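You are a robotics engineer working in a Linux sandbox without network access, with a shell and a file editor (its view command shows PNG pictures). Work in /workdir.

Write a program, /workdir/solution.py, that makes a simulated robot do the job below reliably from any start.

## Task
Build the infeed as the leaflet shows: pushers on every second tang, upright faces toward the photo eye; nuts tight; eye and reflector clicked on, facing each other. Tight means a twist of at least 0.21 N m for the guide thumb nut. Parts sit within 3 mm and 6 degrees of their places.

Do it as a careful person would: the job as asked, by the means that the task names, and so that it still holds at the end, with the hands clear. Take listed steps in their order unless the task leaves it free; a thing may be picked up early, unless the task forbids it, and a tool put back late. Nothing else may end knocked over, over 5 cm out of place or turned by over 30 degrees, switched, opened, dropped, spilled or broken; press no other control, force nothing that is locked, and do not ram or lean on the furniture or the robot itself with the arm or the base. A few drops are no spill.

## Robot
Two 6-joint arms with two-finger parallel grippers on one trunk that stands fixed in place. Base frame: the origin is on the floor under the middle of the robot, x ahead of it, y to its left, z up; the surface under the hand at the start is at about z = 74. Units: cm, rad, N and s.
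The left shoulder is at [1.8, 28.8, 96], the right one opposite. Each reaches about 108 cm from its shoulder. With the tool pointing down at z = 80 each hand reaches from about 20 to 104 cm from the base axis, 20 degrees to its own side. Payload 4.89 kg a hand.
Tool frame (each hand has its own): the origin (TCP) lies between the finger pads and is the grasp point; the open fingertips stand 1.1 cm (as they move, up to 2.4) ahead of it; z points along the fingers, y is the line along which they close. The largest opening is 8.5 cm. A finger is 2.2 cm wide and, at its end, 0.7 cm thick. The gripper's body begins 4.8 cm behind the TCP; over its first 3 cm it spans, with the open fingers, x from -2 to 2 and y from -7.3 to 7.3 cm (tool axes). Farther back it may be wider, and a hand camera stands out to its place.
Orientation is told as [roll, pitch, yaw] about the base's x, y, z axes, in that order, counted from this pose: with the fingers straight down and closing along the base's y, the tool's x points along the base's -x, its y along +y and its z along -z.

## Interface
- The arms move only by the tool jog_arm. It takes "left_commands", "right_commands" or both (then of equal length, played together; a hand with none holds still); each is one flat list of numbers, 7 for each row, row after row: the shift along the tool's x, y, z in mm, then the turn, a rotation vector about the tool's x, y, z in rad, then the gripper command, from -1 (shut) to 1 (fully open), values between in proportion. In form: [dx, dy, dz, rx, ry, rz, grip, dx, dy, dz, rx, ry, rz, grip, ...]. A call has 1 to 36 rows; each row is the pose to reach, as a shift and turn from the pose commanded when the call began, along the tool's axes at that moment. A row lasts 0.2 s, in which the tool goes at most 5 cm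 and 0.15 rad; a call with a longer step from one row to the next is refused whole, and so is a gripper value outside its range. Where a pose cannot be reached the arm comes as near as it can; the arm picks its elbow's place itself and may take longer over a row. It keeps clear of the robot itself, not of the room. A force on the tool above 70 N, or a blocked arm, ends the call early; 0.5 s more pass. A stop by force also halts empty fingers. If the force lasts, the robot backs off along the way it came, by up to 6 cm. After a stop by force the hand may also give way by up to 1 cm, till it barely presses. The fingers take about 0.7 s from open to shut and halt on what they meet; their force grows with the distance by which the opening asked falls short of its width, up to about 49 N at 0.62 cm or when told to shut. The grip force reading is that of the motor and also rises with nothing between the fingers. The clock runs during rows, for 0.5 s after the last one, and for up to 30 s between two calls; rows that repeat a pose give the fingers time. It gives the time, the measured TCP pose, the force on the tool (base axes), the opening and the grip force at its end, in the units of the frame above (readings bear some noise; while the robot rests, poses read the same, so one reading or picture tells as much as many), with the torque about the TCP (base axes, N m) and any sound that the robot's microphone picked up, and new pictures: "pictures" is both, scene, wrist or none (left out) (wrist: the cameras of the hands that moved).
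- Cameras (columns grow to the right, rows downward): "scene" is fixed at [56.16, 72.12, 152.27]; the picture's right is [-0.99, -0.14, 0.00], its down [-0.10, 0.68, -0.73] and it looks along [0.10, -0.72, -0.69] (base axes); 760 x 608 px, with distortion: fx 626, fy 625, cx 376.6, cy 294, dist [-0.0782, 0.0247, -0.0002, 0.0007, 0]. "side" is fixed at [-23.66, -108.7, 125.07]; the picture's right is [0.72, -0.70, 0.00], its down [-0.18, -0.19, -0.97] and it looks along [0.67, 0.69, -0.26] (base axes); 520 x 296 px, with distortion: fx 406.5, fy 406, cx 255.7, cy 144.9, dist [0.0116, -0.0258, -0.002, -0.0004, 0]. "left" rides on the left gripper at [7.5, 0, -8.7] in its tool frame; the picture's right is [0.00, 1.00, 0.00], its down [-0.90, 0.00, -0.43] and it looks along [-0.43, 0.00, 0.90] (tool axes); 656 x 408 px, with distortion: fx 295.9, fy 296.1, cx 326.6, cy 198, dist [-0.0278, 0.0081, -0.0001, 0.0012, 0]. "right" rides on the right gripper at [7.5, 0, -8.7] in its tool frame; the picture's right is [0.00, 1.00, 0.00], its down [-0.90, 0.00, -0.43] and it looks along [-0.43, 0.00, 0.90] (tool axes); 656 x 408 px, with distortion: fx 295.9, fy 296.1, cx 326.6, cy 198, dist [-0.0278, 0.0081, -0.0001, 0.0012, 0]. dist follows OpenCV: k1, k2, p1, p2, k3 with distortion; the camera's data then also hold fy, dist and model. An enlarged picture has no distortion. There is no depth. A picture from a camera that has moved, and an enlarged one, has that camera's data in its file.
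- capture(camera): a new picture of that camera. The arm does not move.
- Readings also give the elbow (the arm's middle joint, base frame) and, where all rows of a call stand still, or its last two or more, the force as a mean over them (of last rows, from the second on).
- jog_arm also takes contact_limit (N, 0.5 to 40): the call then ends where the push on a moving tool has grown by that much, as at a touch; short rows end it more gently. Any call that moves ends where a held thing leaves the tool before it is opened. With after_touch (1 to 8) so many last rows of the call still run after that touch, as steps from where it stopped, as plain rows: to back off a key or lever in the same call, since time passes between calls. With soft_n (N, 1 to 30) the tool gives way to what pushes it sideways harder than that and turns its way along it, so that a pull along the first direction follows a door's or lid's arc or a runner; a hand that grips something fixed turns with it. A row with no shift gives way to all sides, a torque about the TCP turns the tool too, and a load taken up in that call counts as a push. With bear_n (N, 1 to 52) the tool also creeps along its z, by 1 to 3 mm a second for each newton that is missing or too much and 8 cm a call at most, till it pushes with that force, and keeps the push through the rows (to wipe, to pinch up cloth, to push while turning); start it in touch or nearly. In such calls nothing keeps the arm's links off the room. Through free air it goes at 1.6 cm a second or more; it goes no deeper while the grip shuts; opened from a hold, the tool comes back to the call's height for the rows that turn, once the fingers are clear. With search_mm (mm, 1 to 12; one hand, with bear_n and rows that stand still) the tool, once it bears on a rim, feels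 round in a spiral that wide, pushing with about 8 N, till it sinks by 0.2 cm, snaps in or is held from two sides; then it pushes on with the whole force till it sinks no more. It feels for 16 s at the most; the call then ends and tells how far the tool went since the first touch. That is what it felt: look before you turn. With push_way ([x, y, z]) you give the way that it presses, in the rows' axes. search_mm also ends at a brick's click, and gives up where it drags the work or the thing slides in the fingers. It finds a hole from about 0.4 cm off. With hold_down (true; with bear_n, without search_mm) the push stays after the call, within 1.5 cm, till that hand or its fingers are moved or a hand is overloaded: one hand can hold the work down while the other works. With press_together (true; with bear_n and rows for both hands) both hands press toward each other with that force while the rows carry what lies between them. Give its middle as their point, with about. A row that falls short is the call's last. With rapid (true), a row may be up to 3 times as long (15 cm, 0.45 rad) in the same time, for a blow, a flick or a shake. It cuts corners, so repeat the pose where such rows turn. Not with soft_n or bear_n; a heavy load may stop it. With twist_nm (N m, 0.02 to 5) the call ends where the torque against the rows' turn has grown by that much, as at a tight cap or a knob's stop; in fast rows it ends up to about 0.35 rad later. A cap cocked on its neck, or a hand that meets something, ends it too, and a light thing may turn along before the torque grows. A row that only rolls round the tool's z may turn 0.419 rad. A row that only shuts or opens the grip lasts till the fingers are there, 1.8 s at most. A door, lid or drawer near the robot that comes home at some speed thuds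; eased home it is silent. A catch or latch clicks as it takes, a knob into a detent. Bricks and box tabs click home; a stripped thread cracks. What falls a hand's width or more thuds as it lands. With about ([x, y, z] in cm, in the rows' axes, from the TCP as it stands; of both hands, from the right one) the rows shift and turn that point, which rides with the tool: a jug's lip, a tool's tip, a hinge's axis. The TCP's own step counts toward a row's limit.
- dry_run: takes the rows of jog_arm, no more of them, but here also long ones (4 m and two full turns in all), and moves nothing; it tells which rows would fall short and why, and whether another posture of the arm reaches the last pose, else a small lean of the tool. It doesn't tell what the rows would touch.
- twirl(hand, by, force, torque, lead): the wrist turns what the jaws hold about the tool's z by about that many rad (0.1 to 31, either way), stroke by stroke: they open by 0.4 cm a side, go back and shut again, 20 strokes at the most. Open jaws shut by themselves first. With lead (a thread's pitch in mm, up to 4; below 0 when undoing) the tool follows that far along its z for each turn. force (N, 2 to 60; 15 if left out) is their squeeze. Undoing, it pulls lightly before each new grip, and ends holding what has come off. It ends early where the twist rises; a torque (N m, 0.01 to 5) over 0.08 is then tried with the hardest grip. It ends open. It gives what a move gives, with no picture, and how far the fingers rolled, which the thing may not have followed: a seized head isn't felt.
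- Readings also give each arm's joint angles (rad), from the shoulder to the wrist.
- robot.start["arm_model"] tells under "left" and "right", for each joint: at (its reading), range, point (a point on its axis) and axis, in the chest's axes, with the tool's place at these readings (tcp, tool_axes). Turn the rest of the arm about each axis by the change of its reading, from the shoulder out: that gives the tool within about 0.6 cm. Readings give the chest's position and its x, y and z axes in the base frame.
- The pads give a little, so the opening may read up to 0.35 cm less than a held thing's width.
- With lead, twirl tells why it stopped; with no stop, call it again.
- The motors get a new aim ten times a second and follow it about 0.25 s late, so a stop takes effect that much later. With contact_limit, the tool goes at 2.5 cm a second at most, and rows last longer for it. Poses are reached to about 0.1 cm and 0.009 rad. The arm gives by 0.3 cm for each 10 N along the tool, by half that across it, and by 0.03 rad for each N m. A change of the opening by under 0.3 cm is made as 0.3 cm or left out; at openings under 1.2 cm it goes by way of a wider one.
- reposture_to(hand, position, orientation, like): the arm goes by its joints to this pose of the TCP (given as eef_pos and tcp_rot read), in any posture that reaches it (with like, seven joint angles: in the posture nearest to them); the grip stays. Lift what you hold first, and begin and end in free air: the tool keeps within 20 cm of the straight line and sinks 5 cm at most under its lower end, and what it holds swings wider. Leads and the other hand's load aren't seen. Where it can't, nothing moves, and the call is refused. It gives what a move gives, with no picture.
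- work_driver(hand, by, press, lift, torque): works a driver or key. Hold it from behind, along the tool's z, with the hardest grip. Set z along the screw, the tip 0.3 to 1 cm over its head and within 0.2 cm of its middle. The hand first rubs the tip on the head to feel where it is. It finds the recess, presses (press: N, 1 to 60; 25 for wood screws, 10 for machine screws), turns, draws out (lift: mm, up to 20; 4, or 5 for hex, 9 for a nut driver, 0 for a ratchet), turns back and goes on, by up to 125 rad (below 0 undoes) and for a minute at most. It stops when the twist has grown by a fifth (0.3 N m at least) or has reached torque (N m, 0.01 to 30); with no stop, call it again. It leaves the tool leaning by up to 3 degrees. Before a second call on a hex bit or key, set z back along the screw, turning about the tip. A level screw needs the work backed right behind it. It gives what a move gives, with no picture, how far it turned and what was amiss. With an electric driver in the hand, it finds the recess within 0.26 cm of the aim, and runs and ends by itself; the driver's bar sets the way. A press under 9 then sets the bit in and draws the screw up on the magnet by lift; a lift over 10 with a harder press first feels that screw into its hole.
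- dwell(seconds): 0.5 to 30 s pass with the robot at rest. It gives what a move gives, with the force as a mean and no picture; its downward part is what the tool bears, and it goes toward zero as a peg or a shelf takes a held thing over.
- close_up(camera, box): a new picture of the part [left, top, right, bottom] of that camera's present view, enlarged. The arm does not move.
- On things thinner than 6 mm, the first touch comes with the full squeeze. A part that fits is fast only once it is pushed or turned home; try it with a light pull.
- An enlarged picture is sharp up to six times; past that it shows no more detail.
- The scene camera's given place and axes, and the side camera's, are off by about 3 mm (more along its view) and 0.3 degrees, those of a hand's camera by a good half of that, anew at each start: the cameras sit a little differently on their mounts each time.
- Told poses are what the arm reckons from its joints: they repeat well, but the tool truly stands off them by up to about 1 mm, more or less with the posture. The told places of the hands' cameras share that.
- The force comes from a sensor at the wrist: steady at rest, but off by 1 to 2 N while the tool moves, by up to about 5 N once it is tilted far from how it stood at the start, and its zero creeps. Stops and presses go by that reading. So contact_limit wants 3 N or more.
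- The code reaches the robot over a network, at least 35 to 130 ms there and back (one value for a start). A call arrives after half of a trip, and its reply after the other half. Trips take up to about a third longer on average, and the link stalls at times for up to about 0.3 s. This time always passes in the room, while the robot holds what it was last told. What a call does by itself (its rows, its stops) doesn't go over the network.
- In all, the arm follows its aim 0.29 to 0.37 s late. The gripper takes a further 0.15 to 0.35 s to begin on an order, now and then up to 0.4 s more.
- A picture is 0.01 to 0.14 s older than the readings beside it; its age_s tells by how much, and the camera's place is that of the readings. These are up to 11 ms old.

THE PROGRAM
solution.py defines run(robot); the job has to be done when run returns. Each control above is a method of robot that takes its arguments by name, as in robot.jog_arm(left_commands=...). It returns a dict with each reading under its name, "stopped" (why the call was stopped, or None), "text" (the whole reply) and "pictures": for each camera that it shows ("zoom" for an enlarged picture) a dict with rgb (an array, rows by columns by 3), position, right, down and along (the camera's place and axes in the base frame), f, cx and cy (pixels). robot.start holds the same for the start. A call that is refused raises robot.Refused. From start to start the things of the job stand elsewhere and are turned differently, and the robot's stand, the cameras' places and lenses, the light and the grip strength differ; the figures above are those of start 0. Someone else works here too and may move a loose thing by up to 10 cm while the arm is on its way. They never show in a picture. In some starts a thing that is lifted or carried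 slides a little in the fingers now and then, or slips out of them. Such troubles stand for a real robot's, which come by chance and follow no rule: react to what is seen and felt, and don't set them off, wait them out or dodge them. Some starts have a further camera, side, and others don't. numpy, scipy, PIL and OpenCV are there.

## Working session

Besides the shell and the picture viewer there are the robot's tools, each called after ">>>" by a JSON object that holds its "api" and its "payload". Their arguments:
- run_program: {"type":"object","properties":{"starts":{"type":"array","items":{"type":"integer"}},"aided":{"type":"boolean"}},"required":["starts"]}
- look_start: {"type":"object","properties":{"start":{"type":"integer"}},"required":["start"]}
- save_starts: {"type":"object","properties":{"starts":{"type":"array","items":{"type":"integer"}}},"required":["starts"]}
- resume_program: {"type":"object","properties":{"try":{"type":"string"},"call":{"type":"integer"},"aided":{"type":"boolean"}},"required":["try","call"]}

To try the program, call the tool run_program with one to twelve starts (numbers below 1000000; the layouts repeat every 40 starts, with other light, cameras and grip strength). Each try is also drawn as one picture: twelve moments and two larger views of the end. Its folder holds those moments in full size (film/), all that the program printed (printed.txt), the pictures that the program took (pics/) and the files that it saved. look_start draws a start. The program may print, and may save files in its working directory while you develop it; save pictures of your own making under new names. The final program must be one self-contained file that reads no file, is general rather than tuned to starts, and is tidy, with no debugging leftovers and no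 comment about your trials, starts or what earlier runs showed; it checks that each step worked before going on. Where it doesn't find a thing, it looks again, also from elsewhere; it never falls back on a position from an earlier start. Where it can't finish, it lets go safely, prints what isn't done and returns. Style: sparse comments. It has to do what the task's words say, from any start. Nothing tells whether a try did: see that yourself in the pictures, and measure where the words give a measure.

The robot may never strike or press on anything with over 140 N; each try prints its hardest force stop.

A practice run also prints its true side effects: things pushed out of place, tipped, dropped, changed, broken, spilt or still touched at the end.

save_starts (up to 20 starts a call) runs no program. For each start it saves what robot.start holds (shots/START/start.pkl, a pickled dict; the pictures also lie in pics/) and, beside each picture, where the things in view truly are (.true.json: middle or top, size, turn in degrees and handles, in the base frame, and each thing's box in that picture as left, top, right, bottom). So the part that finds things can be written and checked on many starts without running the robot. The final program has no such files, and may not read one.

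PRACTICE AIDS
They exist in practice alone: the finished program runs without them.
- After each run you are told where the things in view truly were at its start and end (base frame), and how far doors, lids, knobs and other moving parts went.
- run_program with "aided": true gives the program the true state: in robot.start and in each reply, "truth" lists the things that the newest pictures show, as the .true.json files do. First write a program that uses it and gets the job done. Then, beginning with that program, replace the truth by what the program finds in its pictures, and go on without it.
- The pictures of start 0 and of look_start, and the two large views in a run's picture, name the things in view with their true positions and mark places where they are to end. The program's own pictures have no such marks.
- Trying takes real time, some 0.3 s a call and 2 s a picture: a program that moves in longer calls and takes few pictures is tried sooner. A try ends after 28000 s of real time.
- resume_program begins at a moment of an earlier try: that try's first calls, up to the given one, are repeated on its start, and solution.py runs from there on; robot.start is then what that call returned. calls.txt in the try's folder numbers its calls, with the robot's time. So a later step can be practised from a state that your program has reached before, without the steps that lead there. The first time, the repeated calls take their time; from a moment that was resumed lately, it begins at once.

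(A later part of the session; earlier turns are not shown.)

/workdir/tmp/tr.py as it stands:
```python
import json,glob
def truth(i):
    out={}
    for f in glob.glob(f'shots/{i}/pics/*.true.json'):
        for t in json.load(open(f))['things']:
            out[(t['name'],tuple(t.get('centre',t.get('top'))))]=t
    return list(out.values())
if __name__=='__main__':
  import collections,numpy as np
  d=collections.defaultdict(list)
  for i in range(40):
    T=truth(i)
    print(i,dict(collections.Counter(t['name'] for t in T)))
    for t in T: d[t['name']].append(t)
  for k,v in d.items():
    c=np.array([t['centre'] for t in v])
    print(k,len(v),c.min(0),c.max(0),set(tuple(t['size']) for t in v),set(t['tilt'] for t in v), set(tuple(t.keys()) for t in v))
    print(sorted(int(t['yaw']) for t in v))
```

View /workdir/tmp/a.png

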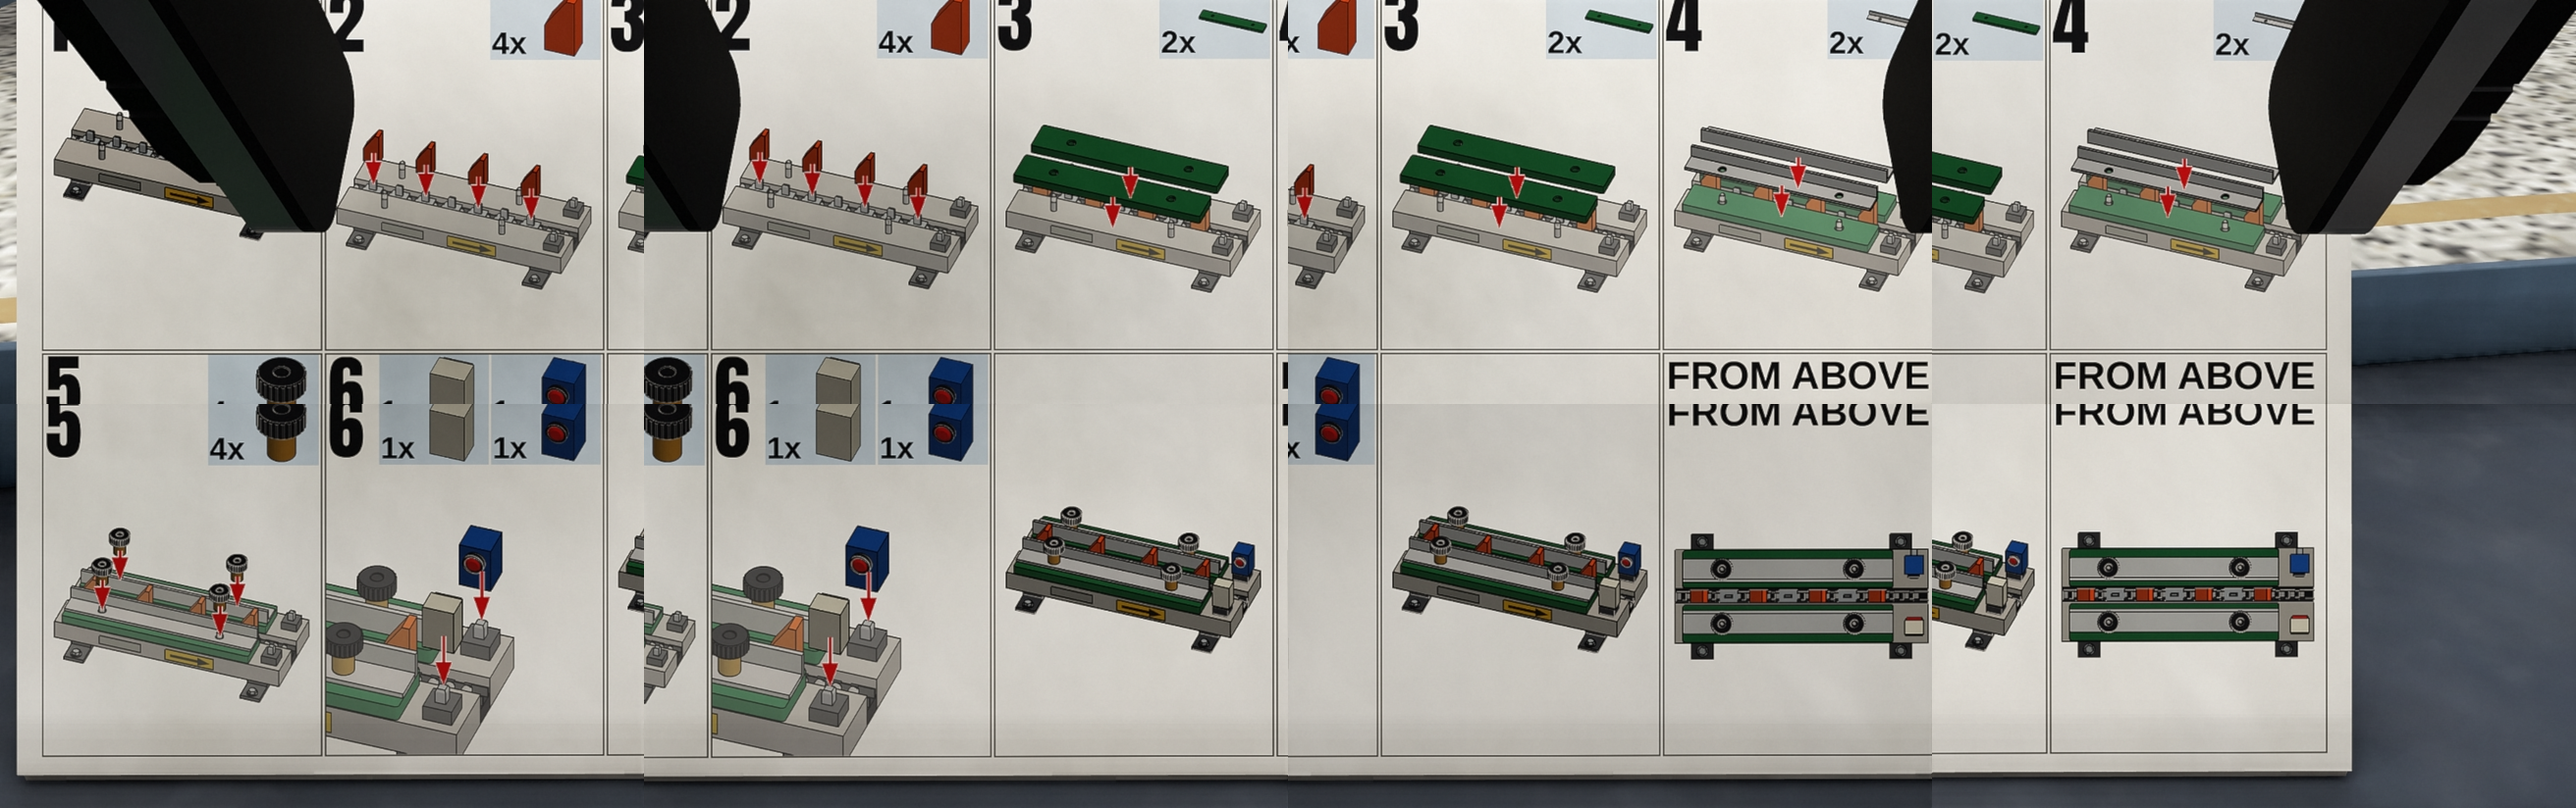

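View /workdir/tmp/b.png

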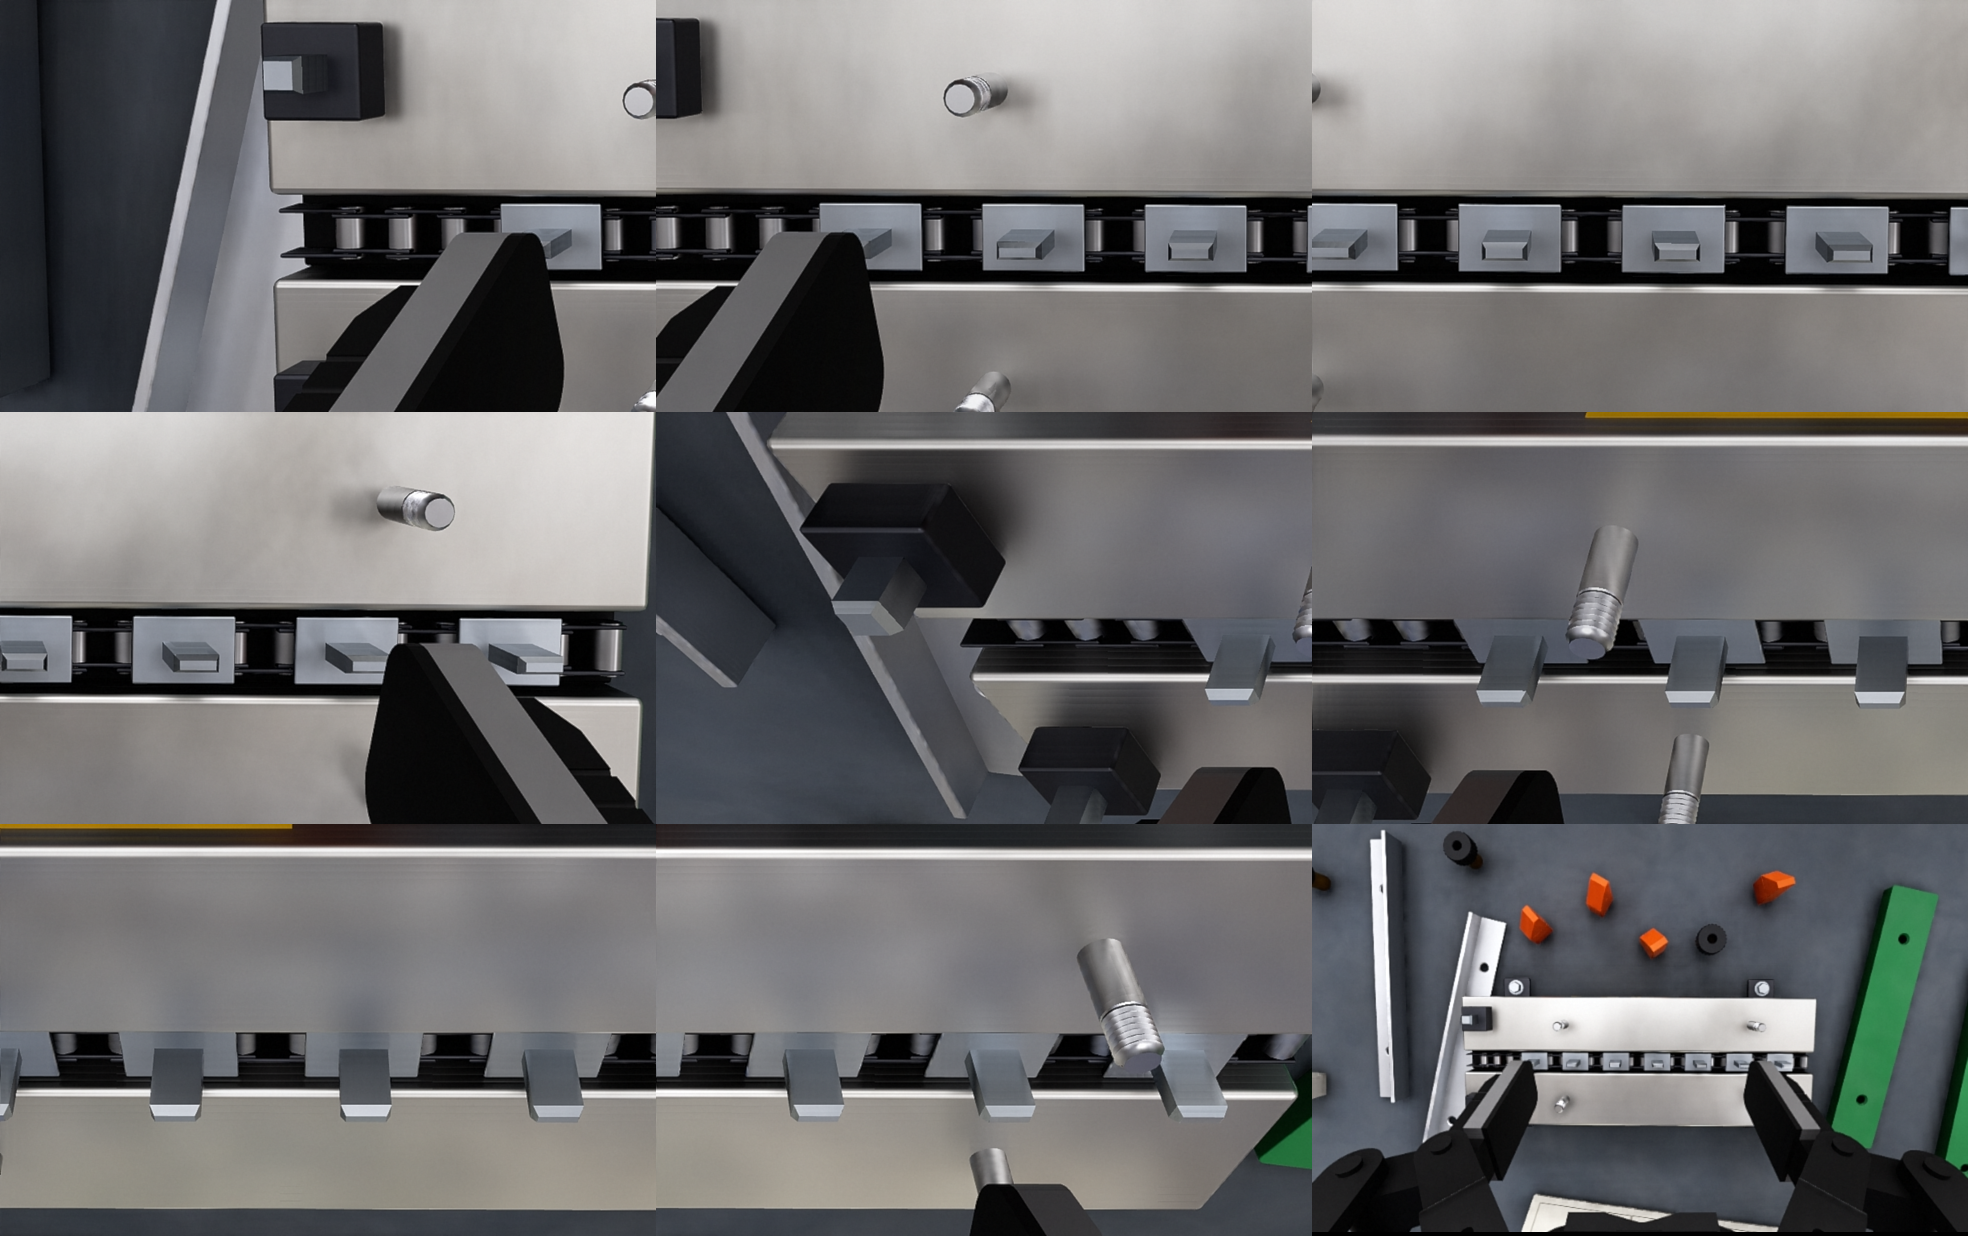

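View /workdir/tmp/c.png

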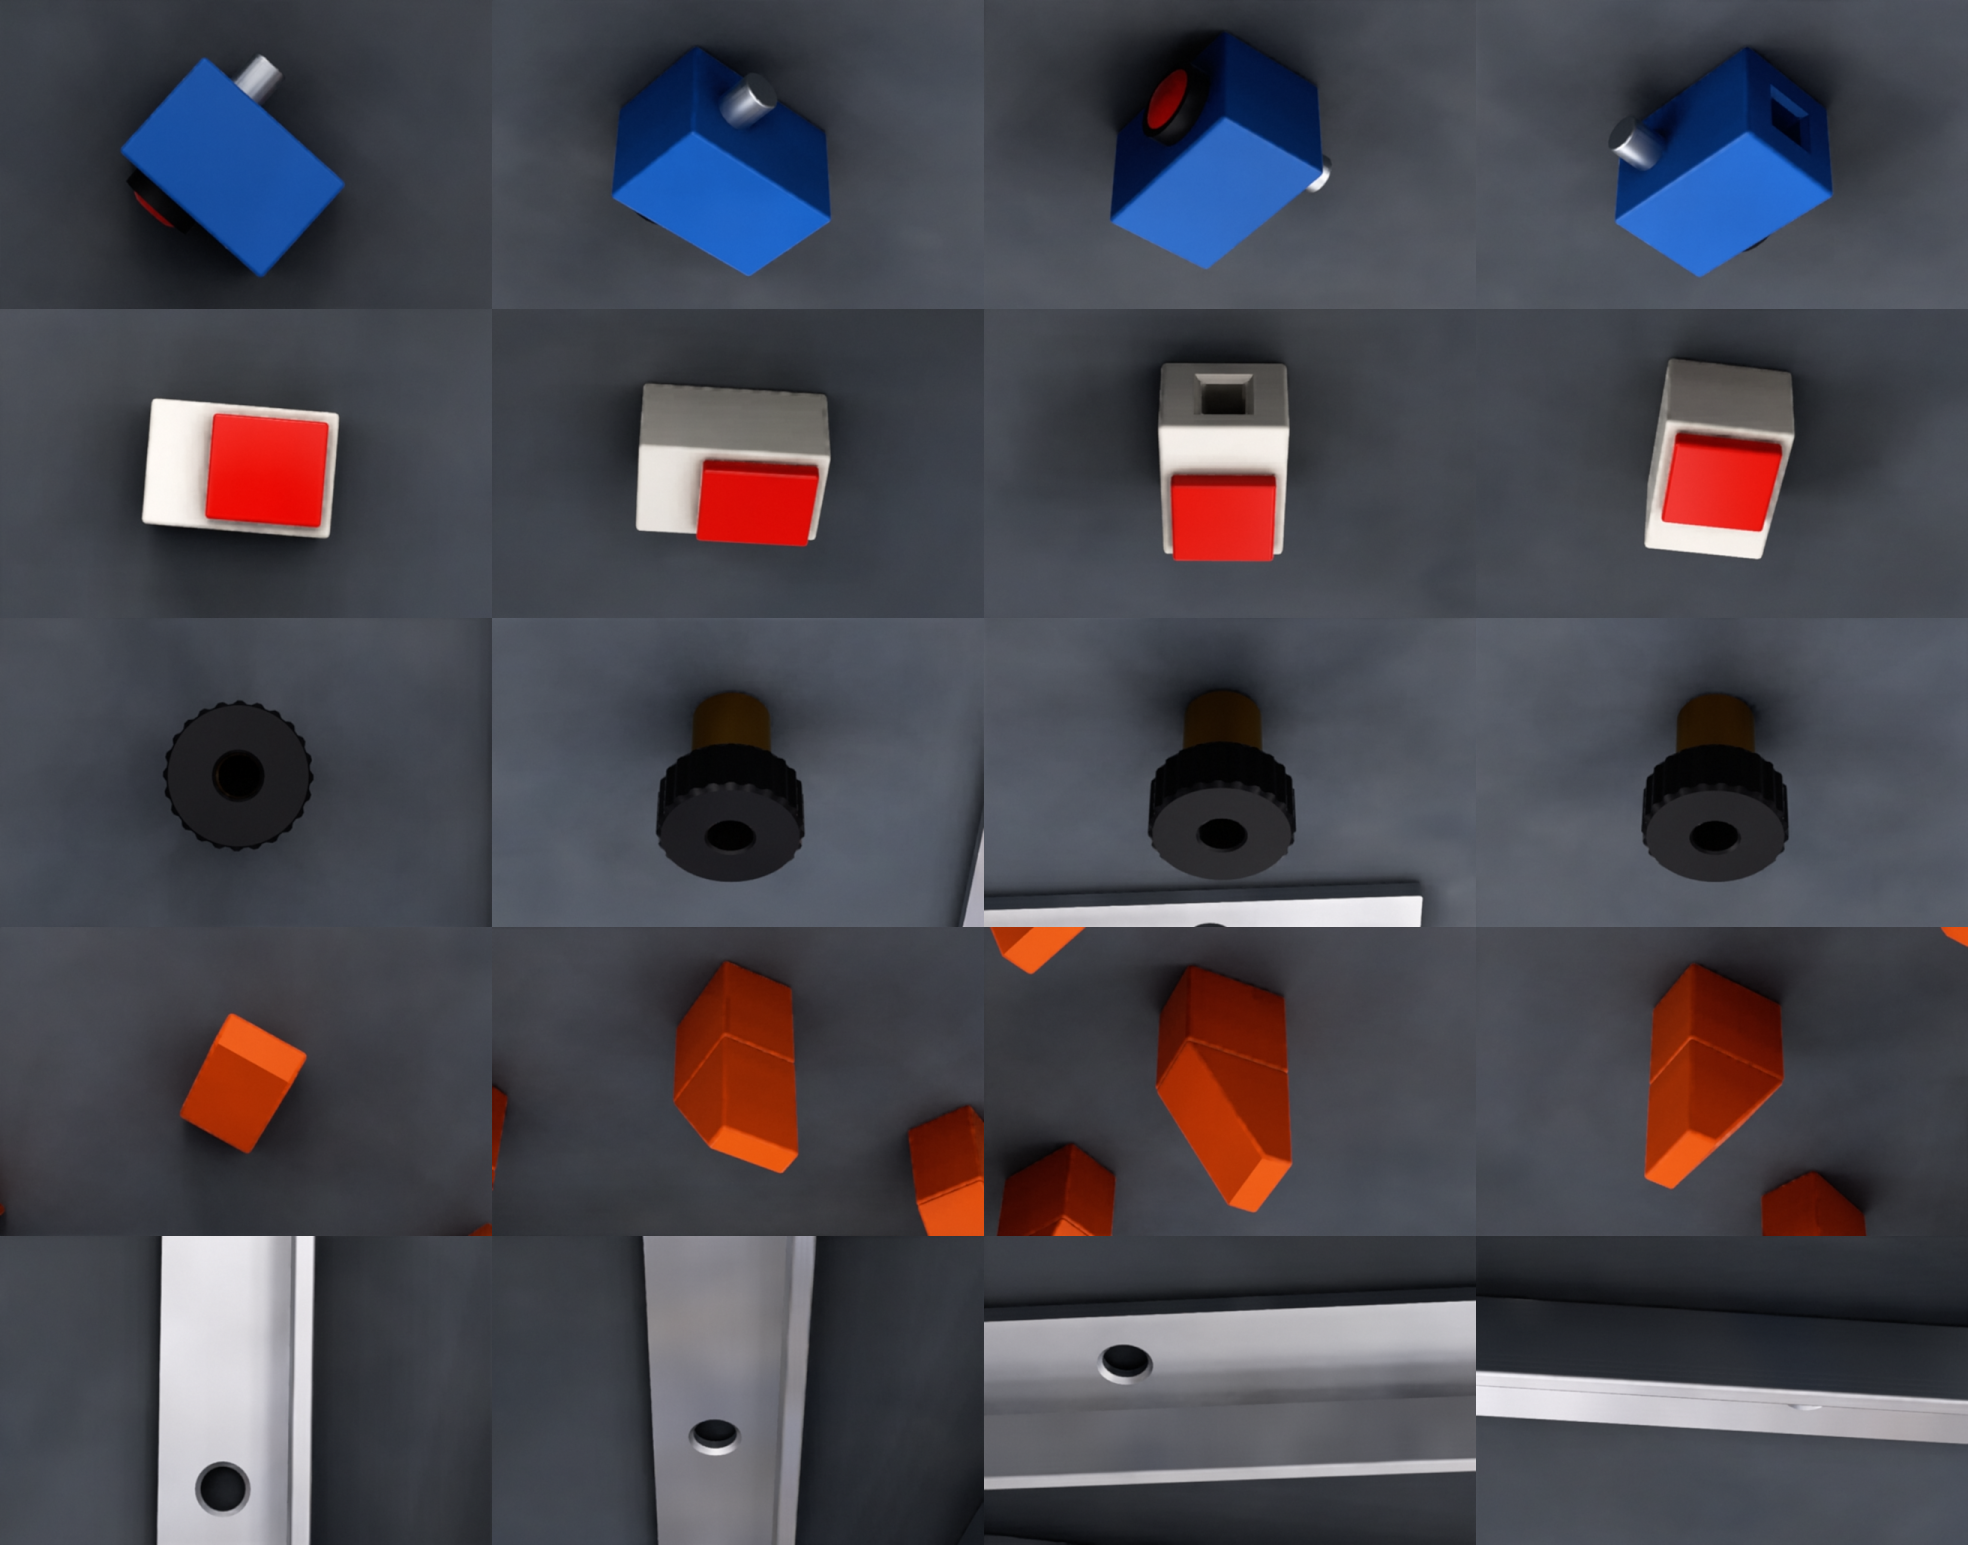

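```bash
cd /workdir; cat > tmp/tri.py <<'E'
import pickle,numpy as np
np.set_printoptions(precision=2,suppress=True)
def L(f): return pickle.load(open(f,'rb'))
def ray(c,u,v):
    d=c['along']+c['right']*(u-c['cx'])/c['f']+c['down']*(v-c['cy'])/c['f']; return d/np.linalg.norm(d)
def tri(obs):
    A=np.zeros((3,3));b=np.zeros(3)
    for c,u,v in obs:
        d=ray(c,u,v);M=np.eye(3)-np.outer(d,d);A+=M;b+=M@c['position']
    P=np.linalg.solve(A,b)
    return P,max(np.linalg.norm(np.cross(P-c['position'],ray(c,u,v))) for c,u,v in obs)
def onz(c,u,v,z):
    d=ray(c,u,v); return c['position']+d*(z-c['position'][2])/d[2]
E
python3 -c "
import sys; sys.path.insert(0,'tmp')
from tri import *
D='runs/005_start0/'
c=[L(D+f'conv{k}.pkl') for k in range(4)]; s=[L(D+f'convs{k}.pkl') for k in range(4)]
print(c[0]['position'],c[0]['f'],s[0]['position'])
print('stud top',tri([(c[1],305,97),(s[1],275,235)]))
print('stud top2',tri([(c[3],439,100),(s[3],486,235)]))
print('stud base',tri([(c[1],333,91),(s[1],304,125)]))
print('tang2 top',tri([(c[1],359,252),(s[1],381,291)]))
print('tang3 top',tri([(c[1],535,254),(s[1],569,293)]))
print('peg top',tri([(c[0],279,75),(s[0],197,215)]))
print('block corner',tri([(c[0],358,120),(s[0],329,195)]),tri([(c[0],358,23),(s[0],267,121)]))
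print('deck corner',tri([(c[0],273,190),(s[0],219,205)]), tri([(c[0],275,283),(s[0],318,264)]), tri([(c[3],641,287),(s[3],640,268)]))
print('plate corner',tri([(c[1],428,270),(s[1],455,251)]))
"

```

```text
[ 68.06  -4.93 105.37] 1151.0 [54.18 -4.82 92.79]
stud top (array([ 70.08, -11.69,  80.79]), np.float64(0.04532367499761216))
stud top2 (array([70.13,  5.38, 80.76]), np.float64(0.06088471280060735))
stud base (array([ 70.15, -11.74,  78.19]), np.float64(0.06011640931585003))
tang2 top (array([ 73.65, -10.83,  79.51]), np.float64(0.09404361071913468))
tang3 top (array([73.66, -6.97, 79.54]), np.float64(0.021611422028777666))
peg top (array([ 69.58, -19.45,  80.74]), np.float64(0.01138067869528617))
block corner (array([ 70.71, -18.38,  79.4 ]), np.float64(0.11351502890563132)) (array([ 68.51, -18.26,  79.55]), np.float64(0.08682391324936095))
deck corner (array([ 72.37, -21.43,  78.28]), np.float64(0.267049979752396)) (array([ 74.78, -21.17,  78.07]), np.float64(0.12202698669483261)) (array([74.74, 11.34, 78.17]), np.float64(0.0817329325082639))
plate corner (array([74.4 , -9.6 , 77.95]), np.float64(0.05855825162417109))
```

```bash
cd /workdir; cat > tmp/convrange.py <<'E'
import pickle,numpy as np,cv2,sys
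sys.path.insert(0,'tmp')
from tr import truth
def proj(c,P):
    d=P-c['position']; z=d@c['along']; x=d@c['right']/z; y=d@c['down']/z
    k=c.get('dist',np.zeros(5)); r2=x*x+y*y; g=1+k[0]*r2+k[1]*r2*r2
    return c['cx']+c['f']*(x*g+2*k[2]*x*y+k[3]*(r2+2*x*x)), c['cy']+c.get('fy',c['f'])*(y*g+k[2]*(r2+2*y*y)+2*k[3]*x*y)
res=0.2
xs=np.arange(40,120,res); ys=np.arange(-70,75,res)
def ortho(c,z):
    P=np.stack(list(np.meshgrid(xs,ys,indexing='ij'))+[np.full((len(xs),len(ys)),z)],-1)
    u,v=proj(c,P); return cv2.remap(c['rgb'],u.astype('f'),v.astype('f'),cv2.INTER_LINEAR)
out={}
tiles=[]
for i in range(40):
    s=pickle.load(open(f'shots/{i}/start.pkl','rb'))
    best=None
    G=[]
    for cam in ('scene','left','right'):
        o=ortho(s['pictures'][cam],78.15).min(2).astype('f'); G.append(np.log(o+20))
    for yaw in np.arange(-16,16.1,1):
        a=np.radians(yaw-90); U=np.array([np.cos(a),np.sin(a)]); V=np.array([-U[1],U[0]])
        g=np.stack(np.meshgrid(np.arange(-110,111)*res,np.arange(-110,111)*res,indexing='ij'),-1)
        u=g@U; v=np.abs(g@V)
        inn=(u>-14.5)&(u<18.05)&(v>1.1)&(v<6.1)
        outr=(u>-15.5)&(u<19)&(v<7.1)&~inn
        K=(inn/inn.sum()-outr/outr.sum()).astype('f')
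        sc=sum(np.clip(cv2.filter2D(x,-1,K),0,None) for x in G)
        sc[:100]=0; sc[260:]=0; sc[:,:250]=0; sc[:,550:]=0
        k=np.unravel_index(sc.argmax(),sc.shape)
        if best is None or sc[k]>best[0]: best=(sc[k],xs[k[0]],ys[k[1]],yaw)
    out[i]=best[1:]; print(i,np.round(best,2))
pickle.dump(out,open('tmp/conv.pkl','wb'))
E
time python3 tmp/convrange.py | column -c 160
cat > tmp/plot.py <<'E'
import pickle,numpy as np,cv2,sys
sys.path.insert(0,'tmp')
from tr import truth
C=pickle.load(open('tmp/conv.pkl','rb'))
S=2.9
def px(p): return (int((70-p[1])*S),int((118-p[0])*S))
def rect(im,c,yaw,L,W,col,fill=True):
    a=np.radians(yaw);U=np.array([np.cos(a),np.sin(a)]);V=np.array([-U[1],U[0]])
    pts=np.array([px(np.array(c[:2])+U*L/2*i+V*W/2*j) for i,j in((1,1),(1,-1),(-1,-1),(-1,1))])
    cv2.fillPoly(im,[pts],col)
col={'chain pusher':(0,120,255),'wear strip':(0,180,0),'side guide':(220,220,220),'guide thumb nut':(0,0,0),'photo eye':(255,60,0),'reflector':(0,0,255),'leaflet':(150,200,200),'infeed kit box':(60,60,60)}
ims=[]
for i in range(40):
    im=np.full((int(76*S),int(136*S),3),110,np.uint8)
    for y in(42,-42): cv2.circle(im,px((6,y)),int(91*S),(140,140,90),1)
    x,y,a=C[i]; ar=np.radians(a-90)
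    rect(im,(x+1.8*np.cos(ar),y+1.8*np.sin(ar)),a-90,32.5,12.2,(170,170,170))
    for t in truth(i): rect(im,t['centre'],t['yaw'],t['size'][0],t['size'][1],col[t['name']])
    cv2.putText(im,str(i),(3,16),0,0.6,(0,255,255),2); im[-1]=255; im[:,-1]=255
    ims.append(im)
cv2.imwrite('tmp/lay.png',np.vstack([np.hstack(ims[k:k+5]) for k in range(0,40,5)]))
E
python3 tmp/plot.py
```

```text
bash: column: command not found
Exception ignored on flushing sys.stdout:
BrokenPipeError: [Errno 32] Broken pipe

real	0m40.698s
user	0m39.810s
sys	0m1.028s
```

View /workdir/tmp/lay.png

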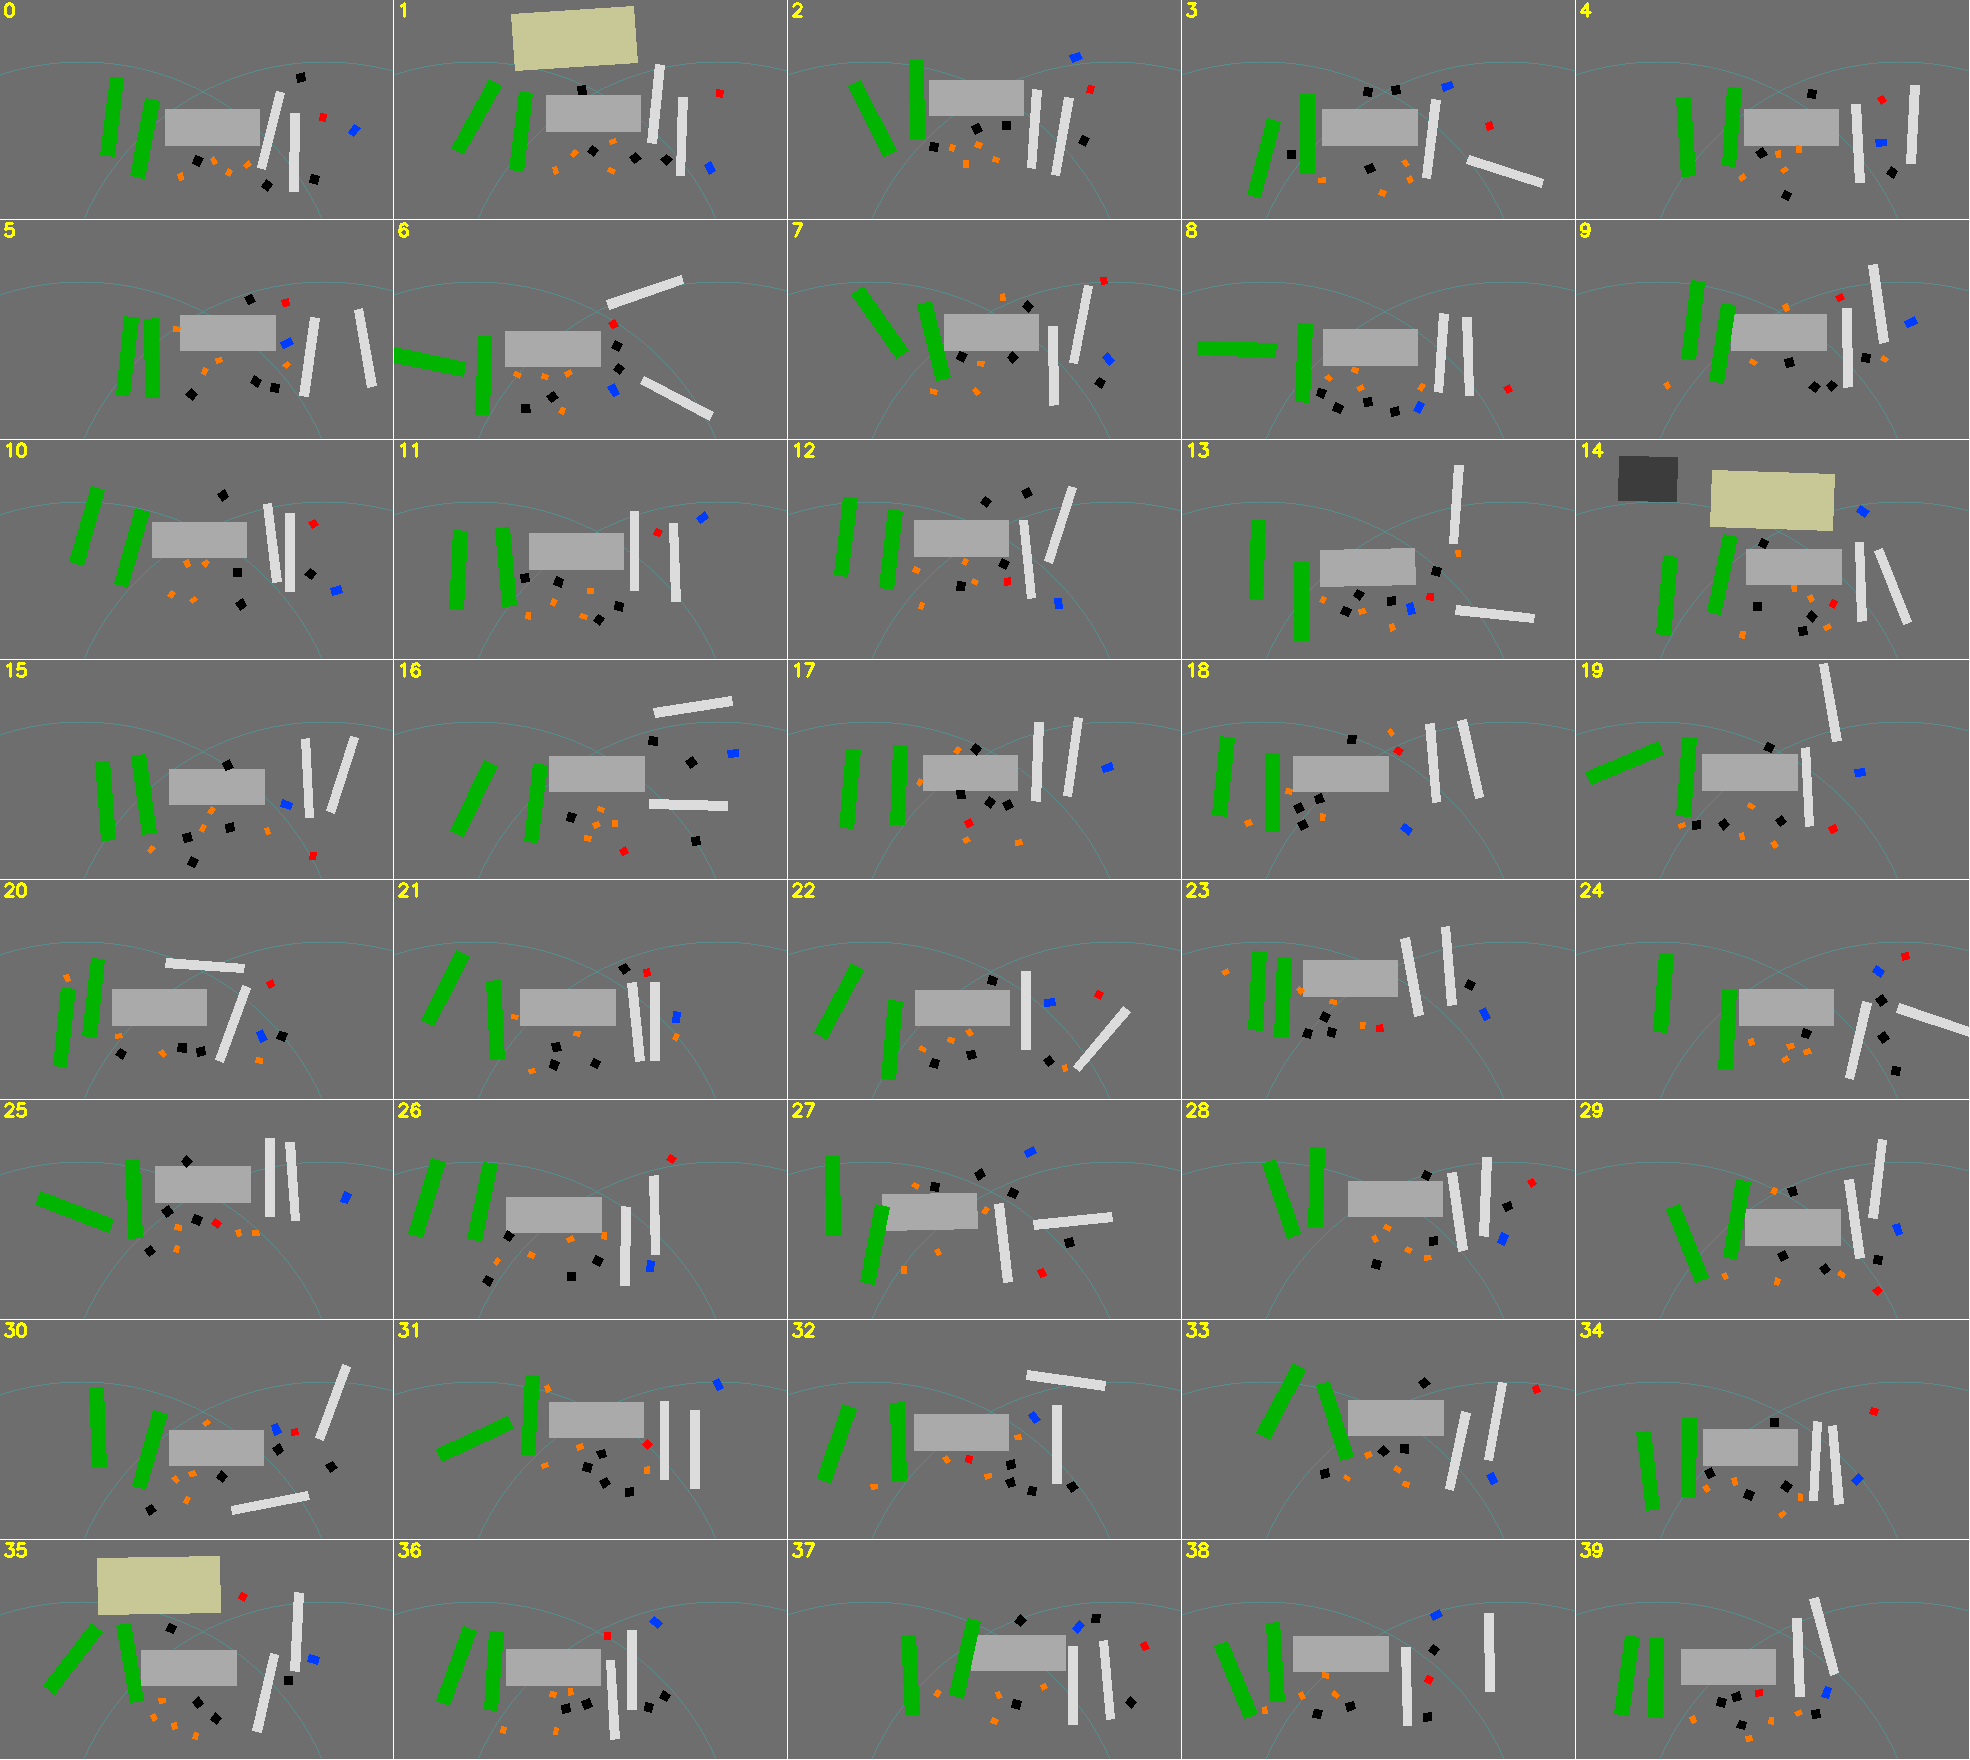

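```bash
cd /workdir; cat > dev/a_geom.py <<'E'
"""Builds the infeed: pushers, wear strips, side guides, thumb nuts, photo eye and reflector.

Lengths are in cm, poses are 4 x 4 matrices in the base frame.
"""
import itertools

import cv2
import numpy as np
from scipy import ndimage
from scipy.spatial import ConvexHull
from scipy.spatial.transform import Rotation

HANDS = ("left", "right")
X, Y, Z = np.eye(3)
TOOL_DOWN = np.diag([-1.0, 1.0, -1.0])
TABLE = 74.0


# ---------------------------------------------------------------- geometry

def rot(vector):
    return cv2.Rodrigues(np.asarray(vector, float))[0]


def rotvec(matrix):
    return Rotation.from_matrix(matrix[:3, :3]).as_rotvec()


def pose(place=(0, 0, 0), turn=None):
    T = np.eye(4)
    T[:3, 3] = place
    if turn is not None:
        T[:3, :3] = turn
    return T


def inv(T):
    return pose(-T[:3, :3].T @ T[:3, 3], T[:3, :3].T)


def apply(T, points):
    return np.asarray(points, float) @ T[:3, :3].T + T[:3, 3]


def shifted(T, by):
    return pose(T[:3, 3] + by, T[:3, :3])


def unit(v):
    return v / (np.linalg.norm(v, axis=-1, keepdims=True) + 1e-12)


def wrap(angle):
    return (angle + np.pi) % (2 * np.pi) - np.pi


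def heading(v):
    return np.arctan2(v[1], v[0])


def lean_between(a, b):
    """Rotation vector of the shortest turn from direction a to direction b."""
    axis = np.cross(a, b)
    return unit(axis) * np.arctan2(np.linalg.norm(axis), a @ b)


def tool_turn(yaw, lean=(0, 0, 0)):
    return rot(lean) @ rot(Z * yaw) @ TOOL_DOWN


def yaw_and_lean(T):
    lean = lean_between(-Z, T[:3, 2])
    return heading(-(rot(-lean) @ T[:3, 0])), lean


E
cat > dev/d_kin.py <<'E'
# ---------------------------------------------------------------- arm kinematics

class Kinematics:
    """Closed-form reach and wrist angle of one arm, in its elbow-up posture."""

    def __init__(self, start, hand):
        model = start["arm_model"][hand]
        point = np.array(model["point"]) + start["chest position"]
        axis = np.array(model["axis"])
        tcp = np.array(model["tcp"]) + start["chest position"]
        tool = np.array(model["tool_axes"])
        across = axis[1]

        def span(a, b):
            return np.linalg.norm(np.cross(a - b, across))

        self.base = point[0]
        self.side = (point[5] - point[0]) @ across
        self.upper, self.fore = span(point[3], point[1]), span(point[4], point[3])
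        self.link = abs((point[6] - point[5]) @ axis[5])
        self.length = (tcp - point[5]) @ tool[2]
        self.limit = model["range"][6][1]
        self.zero = 0.0
        self.zero = wrap(model["at"][6] * -np.sign(axis[6] @ tool[2]) - self.solve(pose(tcp, tool.T))[1])

    def solve(self, T):
        """Spare reach in cm, the wrist's roll from its middle, and the wrist's bend from straight."""
        centre = T[:3, 3] - self.length * T[:3, 2] - self.base
        radius = max(np.hypot(centre[0], centre[1]), abs(self.side) + 1e-6)
        swing = heading(centre) - np.arcsin(self.side / radius)
        across = np.array([-np.sin(swing), np.cos(swing), 0.0])
        ahead = np.cross(T[:3, 2], across)
        bend = np.linalg.norm(ahead)
        ahead /= bend + 1e-9
        wrist = centre - self.link * ahead - self.side * across
        stretch = np.linalg.norm(wrist)
        roll = np.arctan2(ahead @ T[:3, 1], -ahead @ T[:3, 0])
        return min(self.upper + self.fore - stretch, stretch - 25), wrap(self.zero - roll), bend

    def spare(self, T):
        """Spare reach in cm; negative where the arm cannot take this pose."""
        spare, roll, bend = self.solve(T)
        return spare if abs(roll) < self.limit - 0.06 and bend > 0.4 else -10.0


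E
cat > tmp/k.py <<'E'
exec(open('dev/a_geom.py').read()+open('dev/d_kin.py').read())
import pickle
for i in range(0,40,6):
    s=pickle.load(open(f'shots/{i}/start.pkl','rb'))
    for h in HANDS:
        k=Kinematics(s,h); T=pose(s[h+'_eef_pos'],Rotation.from_euler('xyz',s[h+'_tcp_rot']).as_matrix()@TOOL_DOWN)
        c=s['pictures'][h]
        print(i,h,np.round([k.side,k.upper,k.fore,k.link,k.length,k.zero],3),np.round(k.solve(T),3),s[h+'_joint angles'][6], apply(inv(T),c['position']).round(2), (T[:3,:3].T@c['along']).round(4), c['f'],c['cx'],c['cy'])
k=Kinematics(pickle.load(open(f'shots/0/start.pkl','rb')),'left')
print(k.solve(pose([71.95,-1.96,103.06],Rotation.from_euler('xyz',[0,-.597,.004]).as_matrix()@TOOL_DOWN)), 0.429)
print(k.solve(pose([71.95,-1.96,103.06],tool_turn(1))))
E
python3 tmp/k.py
```

```text
0 left [-13.398  42.502  39.193   9.998  24.199   0.   ] [22.136  0.307  1.   ] 0.305 [ 7.51  0.04 -8.6 ] [-0.4301  0.0013  0.9028] 295.9 326.6 198.0
0 right [13.399 42.499 39.202 10.007 24.199  0.   ] [25.342  0.295  1.   ] -0.295 [ 7.51 -0.08 -8.73] [-0.4291  0.0024  0.9033] 295.9 326.6 198.0
6 left [-13.404  42.495  39.202  10.001  24.199   0.   ] [15.798 -0.229  1.   ] -0.229 [ 7.54  0.02 -8.61] [-4.295e-01  8.000e-04  9.030e-01] 295.9 326.6 198.0
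6 right [13.396 42.5   39.197 10.004 24.203  0.   ] [26.023 -0.336  1.   ] 0.337 [ 7.53 -0.08 -8.73] [-0.4298  0.0015  0.9029] 295.9 326.6 198.0
12 left [-13.402  42.498  39.197   9.996  24.2     0.   ] [21.903 -0.219  1.   ] -0.218 [ 7.54  0.02 -8.62] [-0.4312  0.0014  0.9023] 295.9 326.6 198.0
12 right [13.402 42.5   39.194  9.997 24.205 -0.   ] [25.831 -0.271  1.   ] 0.271 [ 7.49 -0.07 -8.71] [-4.312e-01  8.000e-04  9.022e-01] 295.9 326.6 198.0
18 left [-13.398  42.505  39.201  10.008  24.212  -0.   ] [23.361 -0.233  1.   ] -0.234 [ 7.55  0.02 -8.58] [-0.431  -0.0012  0.9023] 295.9 326.6 198.0
18 right [13.396 42.504 39.201 10.    24.2    0.   ] [22.563 -0.436  1.   ] 0.436 [ 7.51 -0.07 -8.73] [-0.43   -0.0013  0.9028] 295.9 326.6 198.0
24 left [-13.404  42.495  39.201  10.004  24.204   0.   ] [25.378  0.301  1.   ] 0.3 [ 7.57  0.02 -8.6 ] [-0.4307  0.      0.9025] 295.9 326.6 198.0
24 right [13.399 42.504 39.202  9.997 24.202 -0.   ] [27.361  0.075  1.   ] -0.075 [ 7.51 -0.1  -8.72] [-0.4309  0.001   0.9023] 295.9 326.6 198.0
30 left [-13.397  42.498  39.204  10.009  24.206   0.   ] [27.998  0.172  1.   ] 0.173 [ 7.54 -0.   -8.59] [-4.314e-01  6.000e-04  9.022e-01] 295.9 326.6 198.0
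30 right [13.403 42.504 39.193 10.003 24.209  0.   ] [19.934 -0.064  1.   ] 0.065 [ 7.5  -0.06 -8.72] [-4.321e-01 -4.000e-04  9.018e-01] 295.9 326.6 198.0
36 left [-13.399  42.5    39.201   9.995  24.198  -0.   ] [28.09 -0.27  1.  ] -0.271 [ 7.58  0.03 -8.59] [-4.312e-01  8.000e-04  9.022e-01] 295.9 326.6 198.0
36 right [13.406 42.503 39.201  9.997 24.211 -0.   ] [22.575 -0.304  1.   ] 0.304 [ 7.51 -0.1  -8.72] [-4.312e-01  5.000e-04  9.023e-01] 295.9 326.6 198.0
(np.float64(19.24264808617189), np.float64(0.42957837151340517), np.float64(0.9621865095647917)) 0.429
(np.float64(6.7544796363093695), np.float64(1.4179689623409422), np.float64(1.0))
```

```bash
cd /workdir; python3 - <<'E'
s=open('dev/d_kin.py').read()
s=s.replace('''        self.zero = 0.0
        self.zero = wrap(model["at"][6] * -np.sign(axis[6] @ tool[2]) - self.solve(pose(tcp, tool.T))[1])
''','').replace("wrap(self.zero - roll)","-roll")
open('dev/d_kin.py','w').write(s)
E
cat > dev/x_explore.py <<'E'
import pickle,time
MOUNT=pose([7.5,0,-8.7],np.array([[0,1,0],[-.9025,0,-.4307],[-.4307,0,.9025]]).T)
class Bot:
    def __init__(s,robot):
        s.r=robot; s.last=robot.start; s.grip={'left':1.,'right':1.}; s.kin={h:Kinematics(robot.start,h) for h in HANDS}; s.data={}
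    def tool(s,h):
        return pose(s.last[h+'_eef_pos'],Rotation.from_euler('xyz',s.last[h+'_tcp_rot']).as_matrix()@TOOL_DOWN)
    def line(s,h,A,B,step):
        ya,la=yaw_and_lean(A); yb,lb=yaw_and_lean(B)
        dr=s.kin[h].solve(B)[1]-s.kin[h].solve(A)[1]
        dy=dr+wrap(yb-ya-dr)
        n=int(max(np.linalg.norm(B[:3,3]-A[:3,3])/step,(abs(dy)+np.linalg.norm(lb-la))/0.14))+1
        return [pose(A[:3,3]+t*(B[:3,3]-A[:3,3]),tool_turn(ya+t*dy,la+t*(lb-la))) for t in np.arange(1,n+1)/n]
    def move(s,h,*goals,gap=None,step=4.,hold=0,**kw):
        if gap is not None: s.grip[h]=float(np.clip(gap/8.5*2-1,-1,1))
        path=[s.tool(h)]
        for G in goals: path+=s.line(h,path[-1],G,step)
        path=path[1:]+[path[-1]]*hold
        while path:
            A=inv(s.tool(h)); rows=[]
            while path and len(rows)<36*7:
                D=A@path[0]; w=rotvec(D)
                if np.linalg.norm(w)>2.9: break
                rows+=[*D[:3,3]*10,*w,s.grip[h]]; path.pop(0)
            s.last=s.r.jog_arm(**{h+'_commands':[float(x) for x in rows]},**kw)
            if s.last['stopped']: print('stopped',s.last['stopped']); break
        return s.last
    def err(s,h,G):
        D=inv(G)@s.tool(h); return np.round(D[:3,3],3),np.round(rotvec(D),4)
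    def shot(s,cam,name,box=None):
        r=s.r.capture(camera=cam) if box is None else s.r.close_up(camera=cam,box=[float(b) for b in box])
        p=list(r['pictures'].values())[0]; p['hand']=cam; p['tools']={h:s.tool(h) for h in HANDS}; p['gaps']={h:s.last[h+'_finger_gap'] for h in HANDS}
        s.data[name]=p
        return p
    def zoom(s,h,P,name,z=6):
        d=apply(inv(s.tool(h)@MOUNT),P); u,v=326.6+296*d[0]/d[2],198+296*d[1]/d[2]; w,hh=328/z,204/z
        u=np.clip(u,w,656-w); v=np.clip(v,hh,408-hh)
        return s.shot(h,name,[u-w,v-hh,u+w,v+hh])
    def save(s): pickle.dump(s.data,open('data.pkl','wb'))
E
cat dev/a_geom.py dev/d_kin.py dev/x_explore.py > solution.py; cat >> solution.py <<'E'
def run(robot):
    b=Bot(robot)
    t0=time.time()
    park={'left':pose([45,55,105],tool_turn(0)),'right':pose([45,-55,105],tool_turn(0))}
    C=np.array([73.65,-3.16,78.15])
    for h in HANDS: b.move(h,park[h])
    for h in HANDS:
        for k,yaw in enumerate((-1.57,0,1.57,3.1 if h=='right' else -3.0)):
            G=pose(C+[-2,0,17],tool_turn(yaw))
            b.move(h,G); print(h,k,b.err(h,G),b.kin[h].solve(G))
            b.last=robot.dwell(seconds=0.6); print('  dwell',b.err(h,G))
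            b.move(h,G); print('  again',b.err(h,G))
            b.shot(h,f'{h}_w{k}')
            for j,y in enumerate((-15,-7,7)): b.zoom(h,C+[0,y,0],f'{h}_z{k}{j}',3)
        b.move(h,park[h])
    print(time.time()-t0)
    # conveyor sides
    for k,(P,yaw,lean) in enumerate([([50,-5,86],0,[0,-0.75,0]),([73,-40,88],1.57,[0.7,0,0])]):
        b.move('right',pose(np.array(P)+[0,0,10],tool_turn(yaw,lean)),pose(P,tool_turn(yaw,lean)))
        b.shot('right',f'side{k}')
        if k==0:
            for j,y in enumerate((-14,10)): b.zoom('right',C+[-6,y,-2],f'side{k}{j}',4)
        else: b.zoom('right',C+[0,-18,-1],f'side{k}0',3.5)
        b.move('right',pose(np.array(P)+[0,0,12],tool_turn(yaw,lean)))
    # gripper shape
    b.move('right',pose([60,-25,104],tool_turn(1.57,[0.95,0,0])))
    for k,(yaw,gap) in enumerate([(-1.57,8.5),(-1.57,3),(-1.57,0),(0,3)]):
        b.move('left',pose([60,8,100],tool_turn(yaw)),gap=gap,hold=6); print(gap,b.last['left_finger_gap'],b.last['left_finger_force'])
        b.zoom('right',[60,8,106],f'grip{k}',1.6)
        b.zoom('right',[60,8,102],f'gripz{k}',3.5)
        b.shot('left',f'own{k}')
    b.save()
    print(time.time()-t0)
E
```

```text
(no output)
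```

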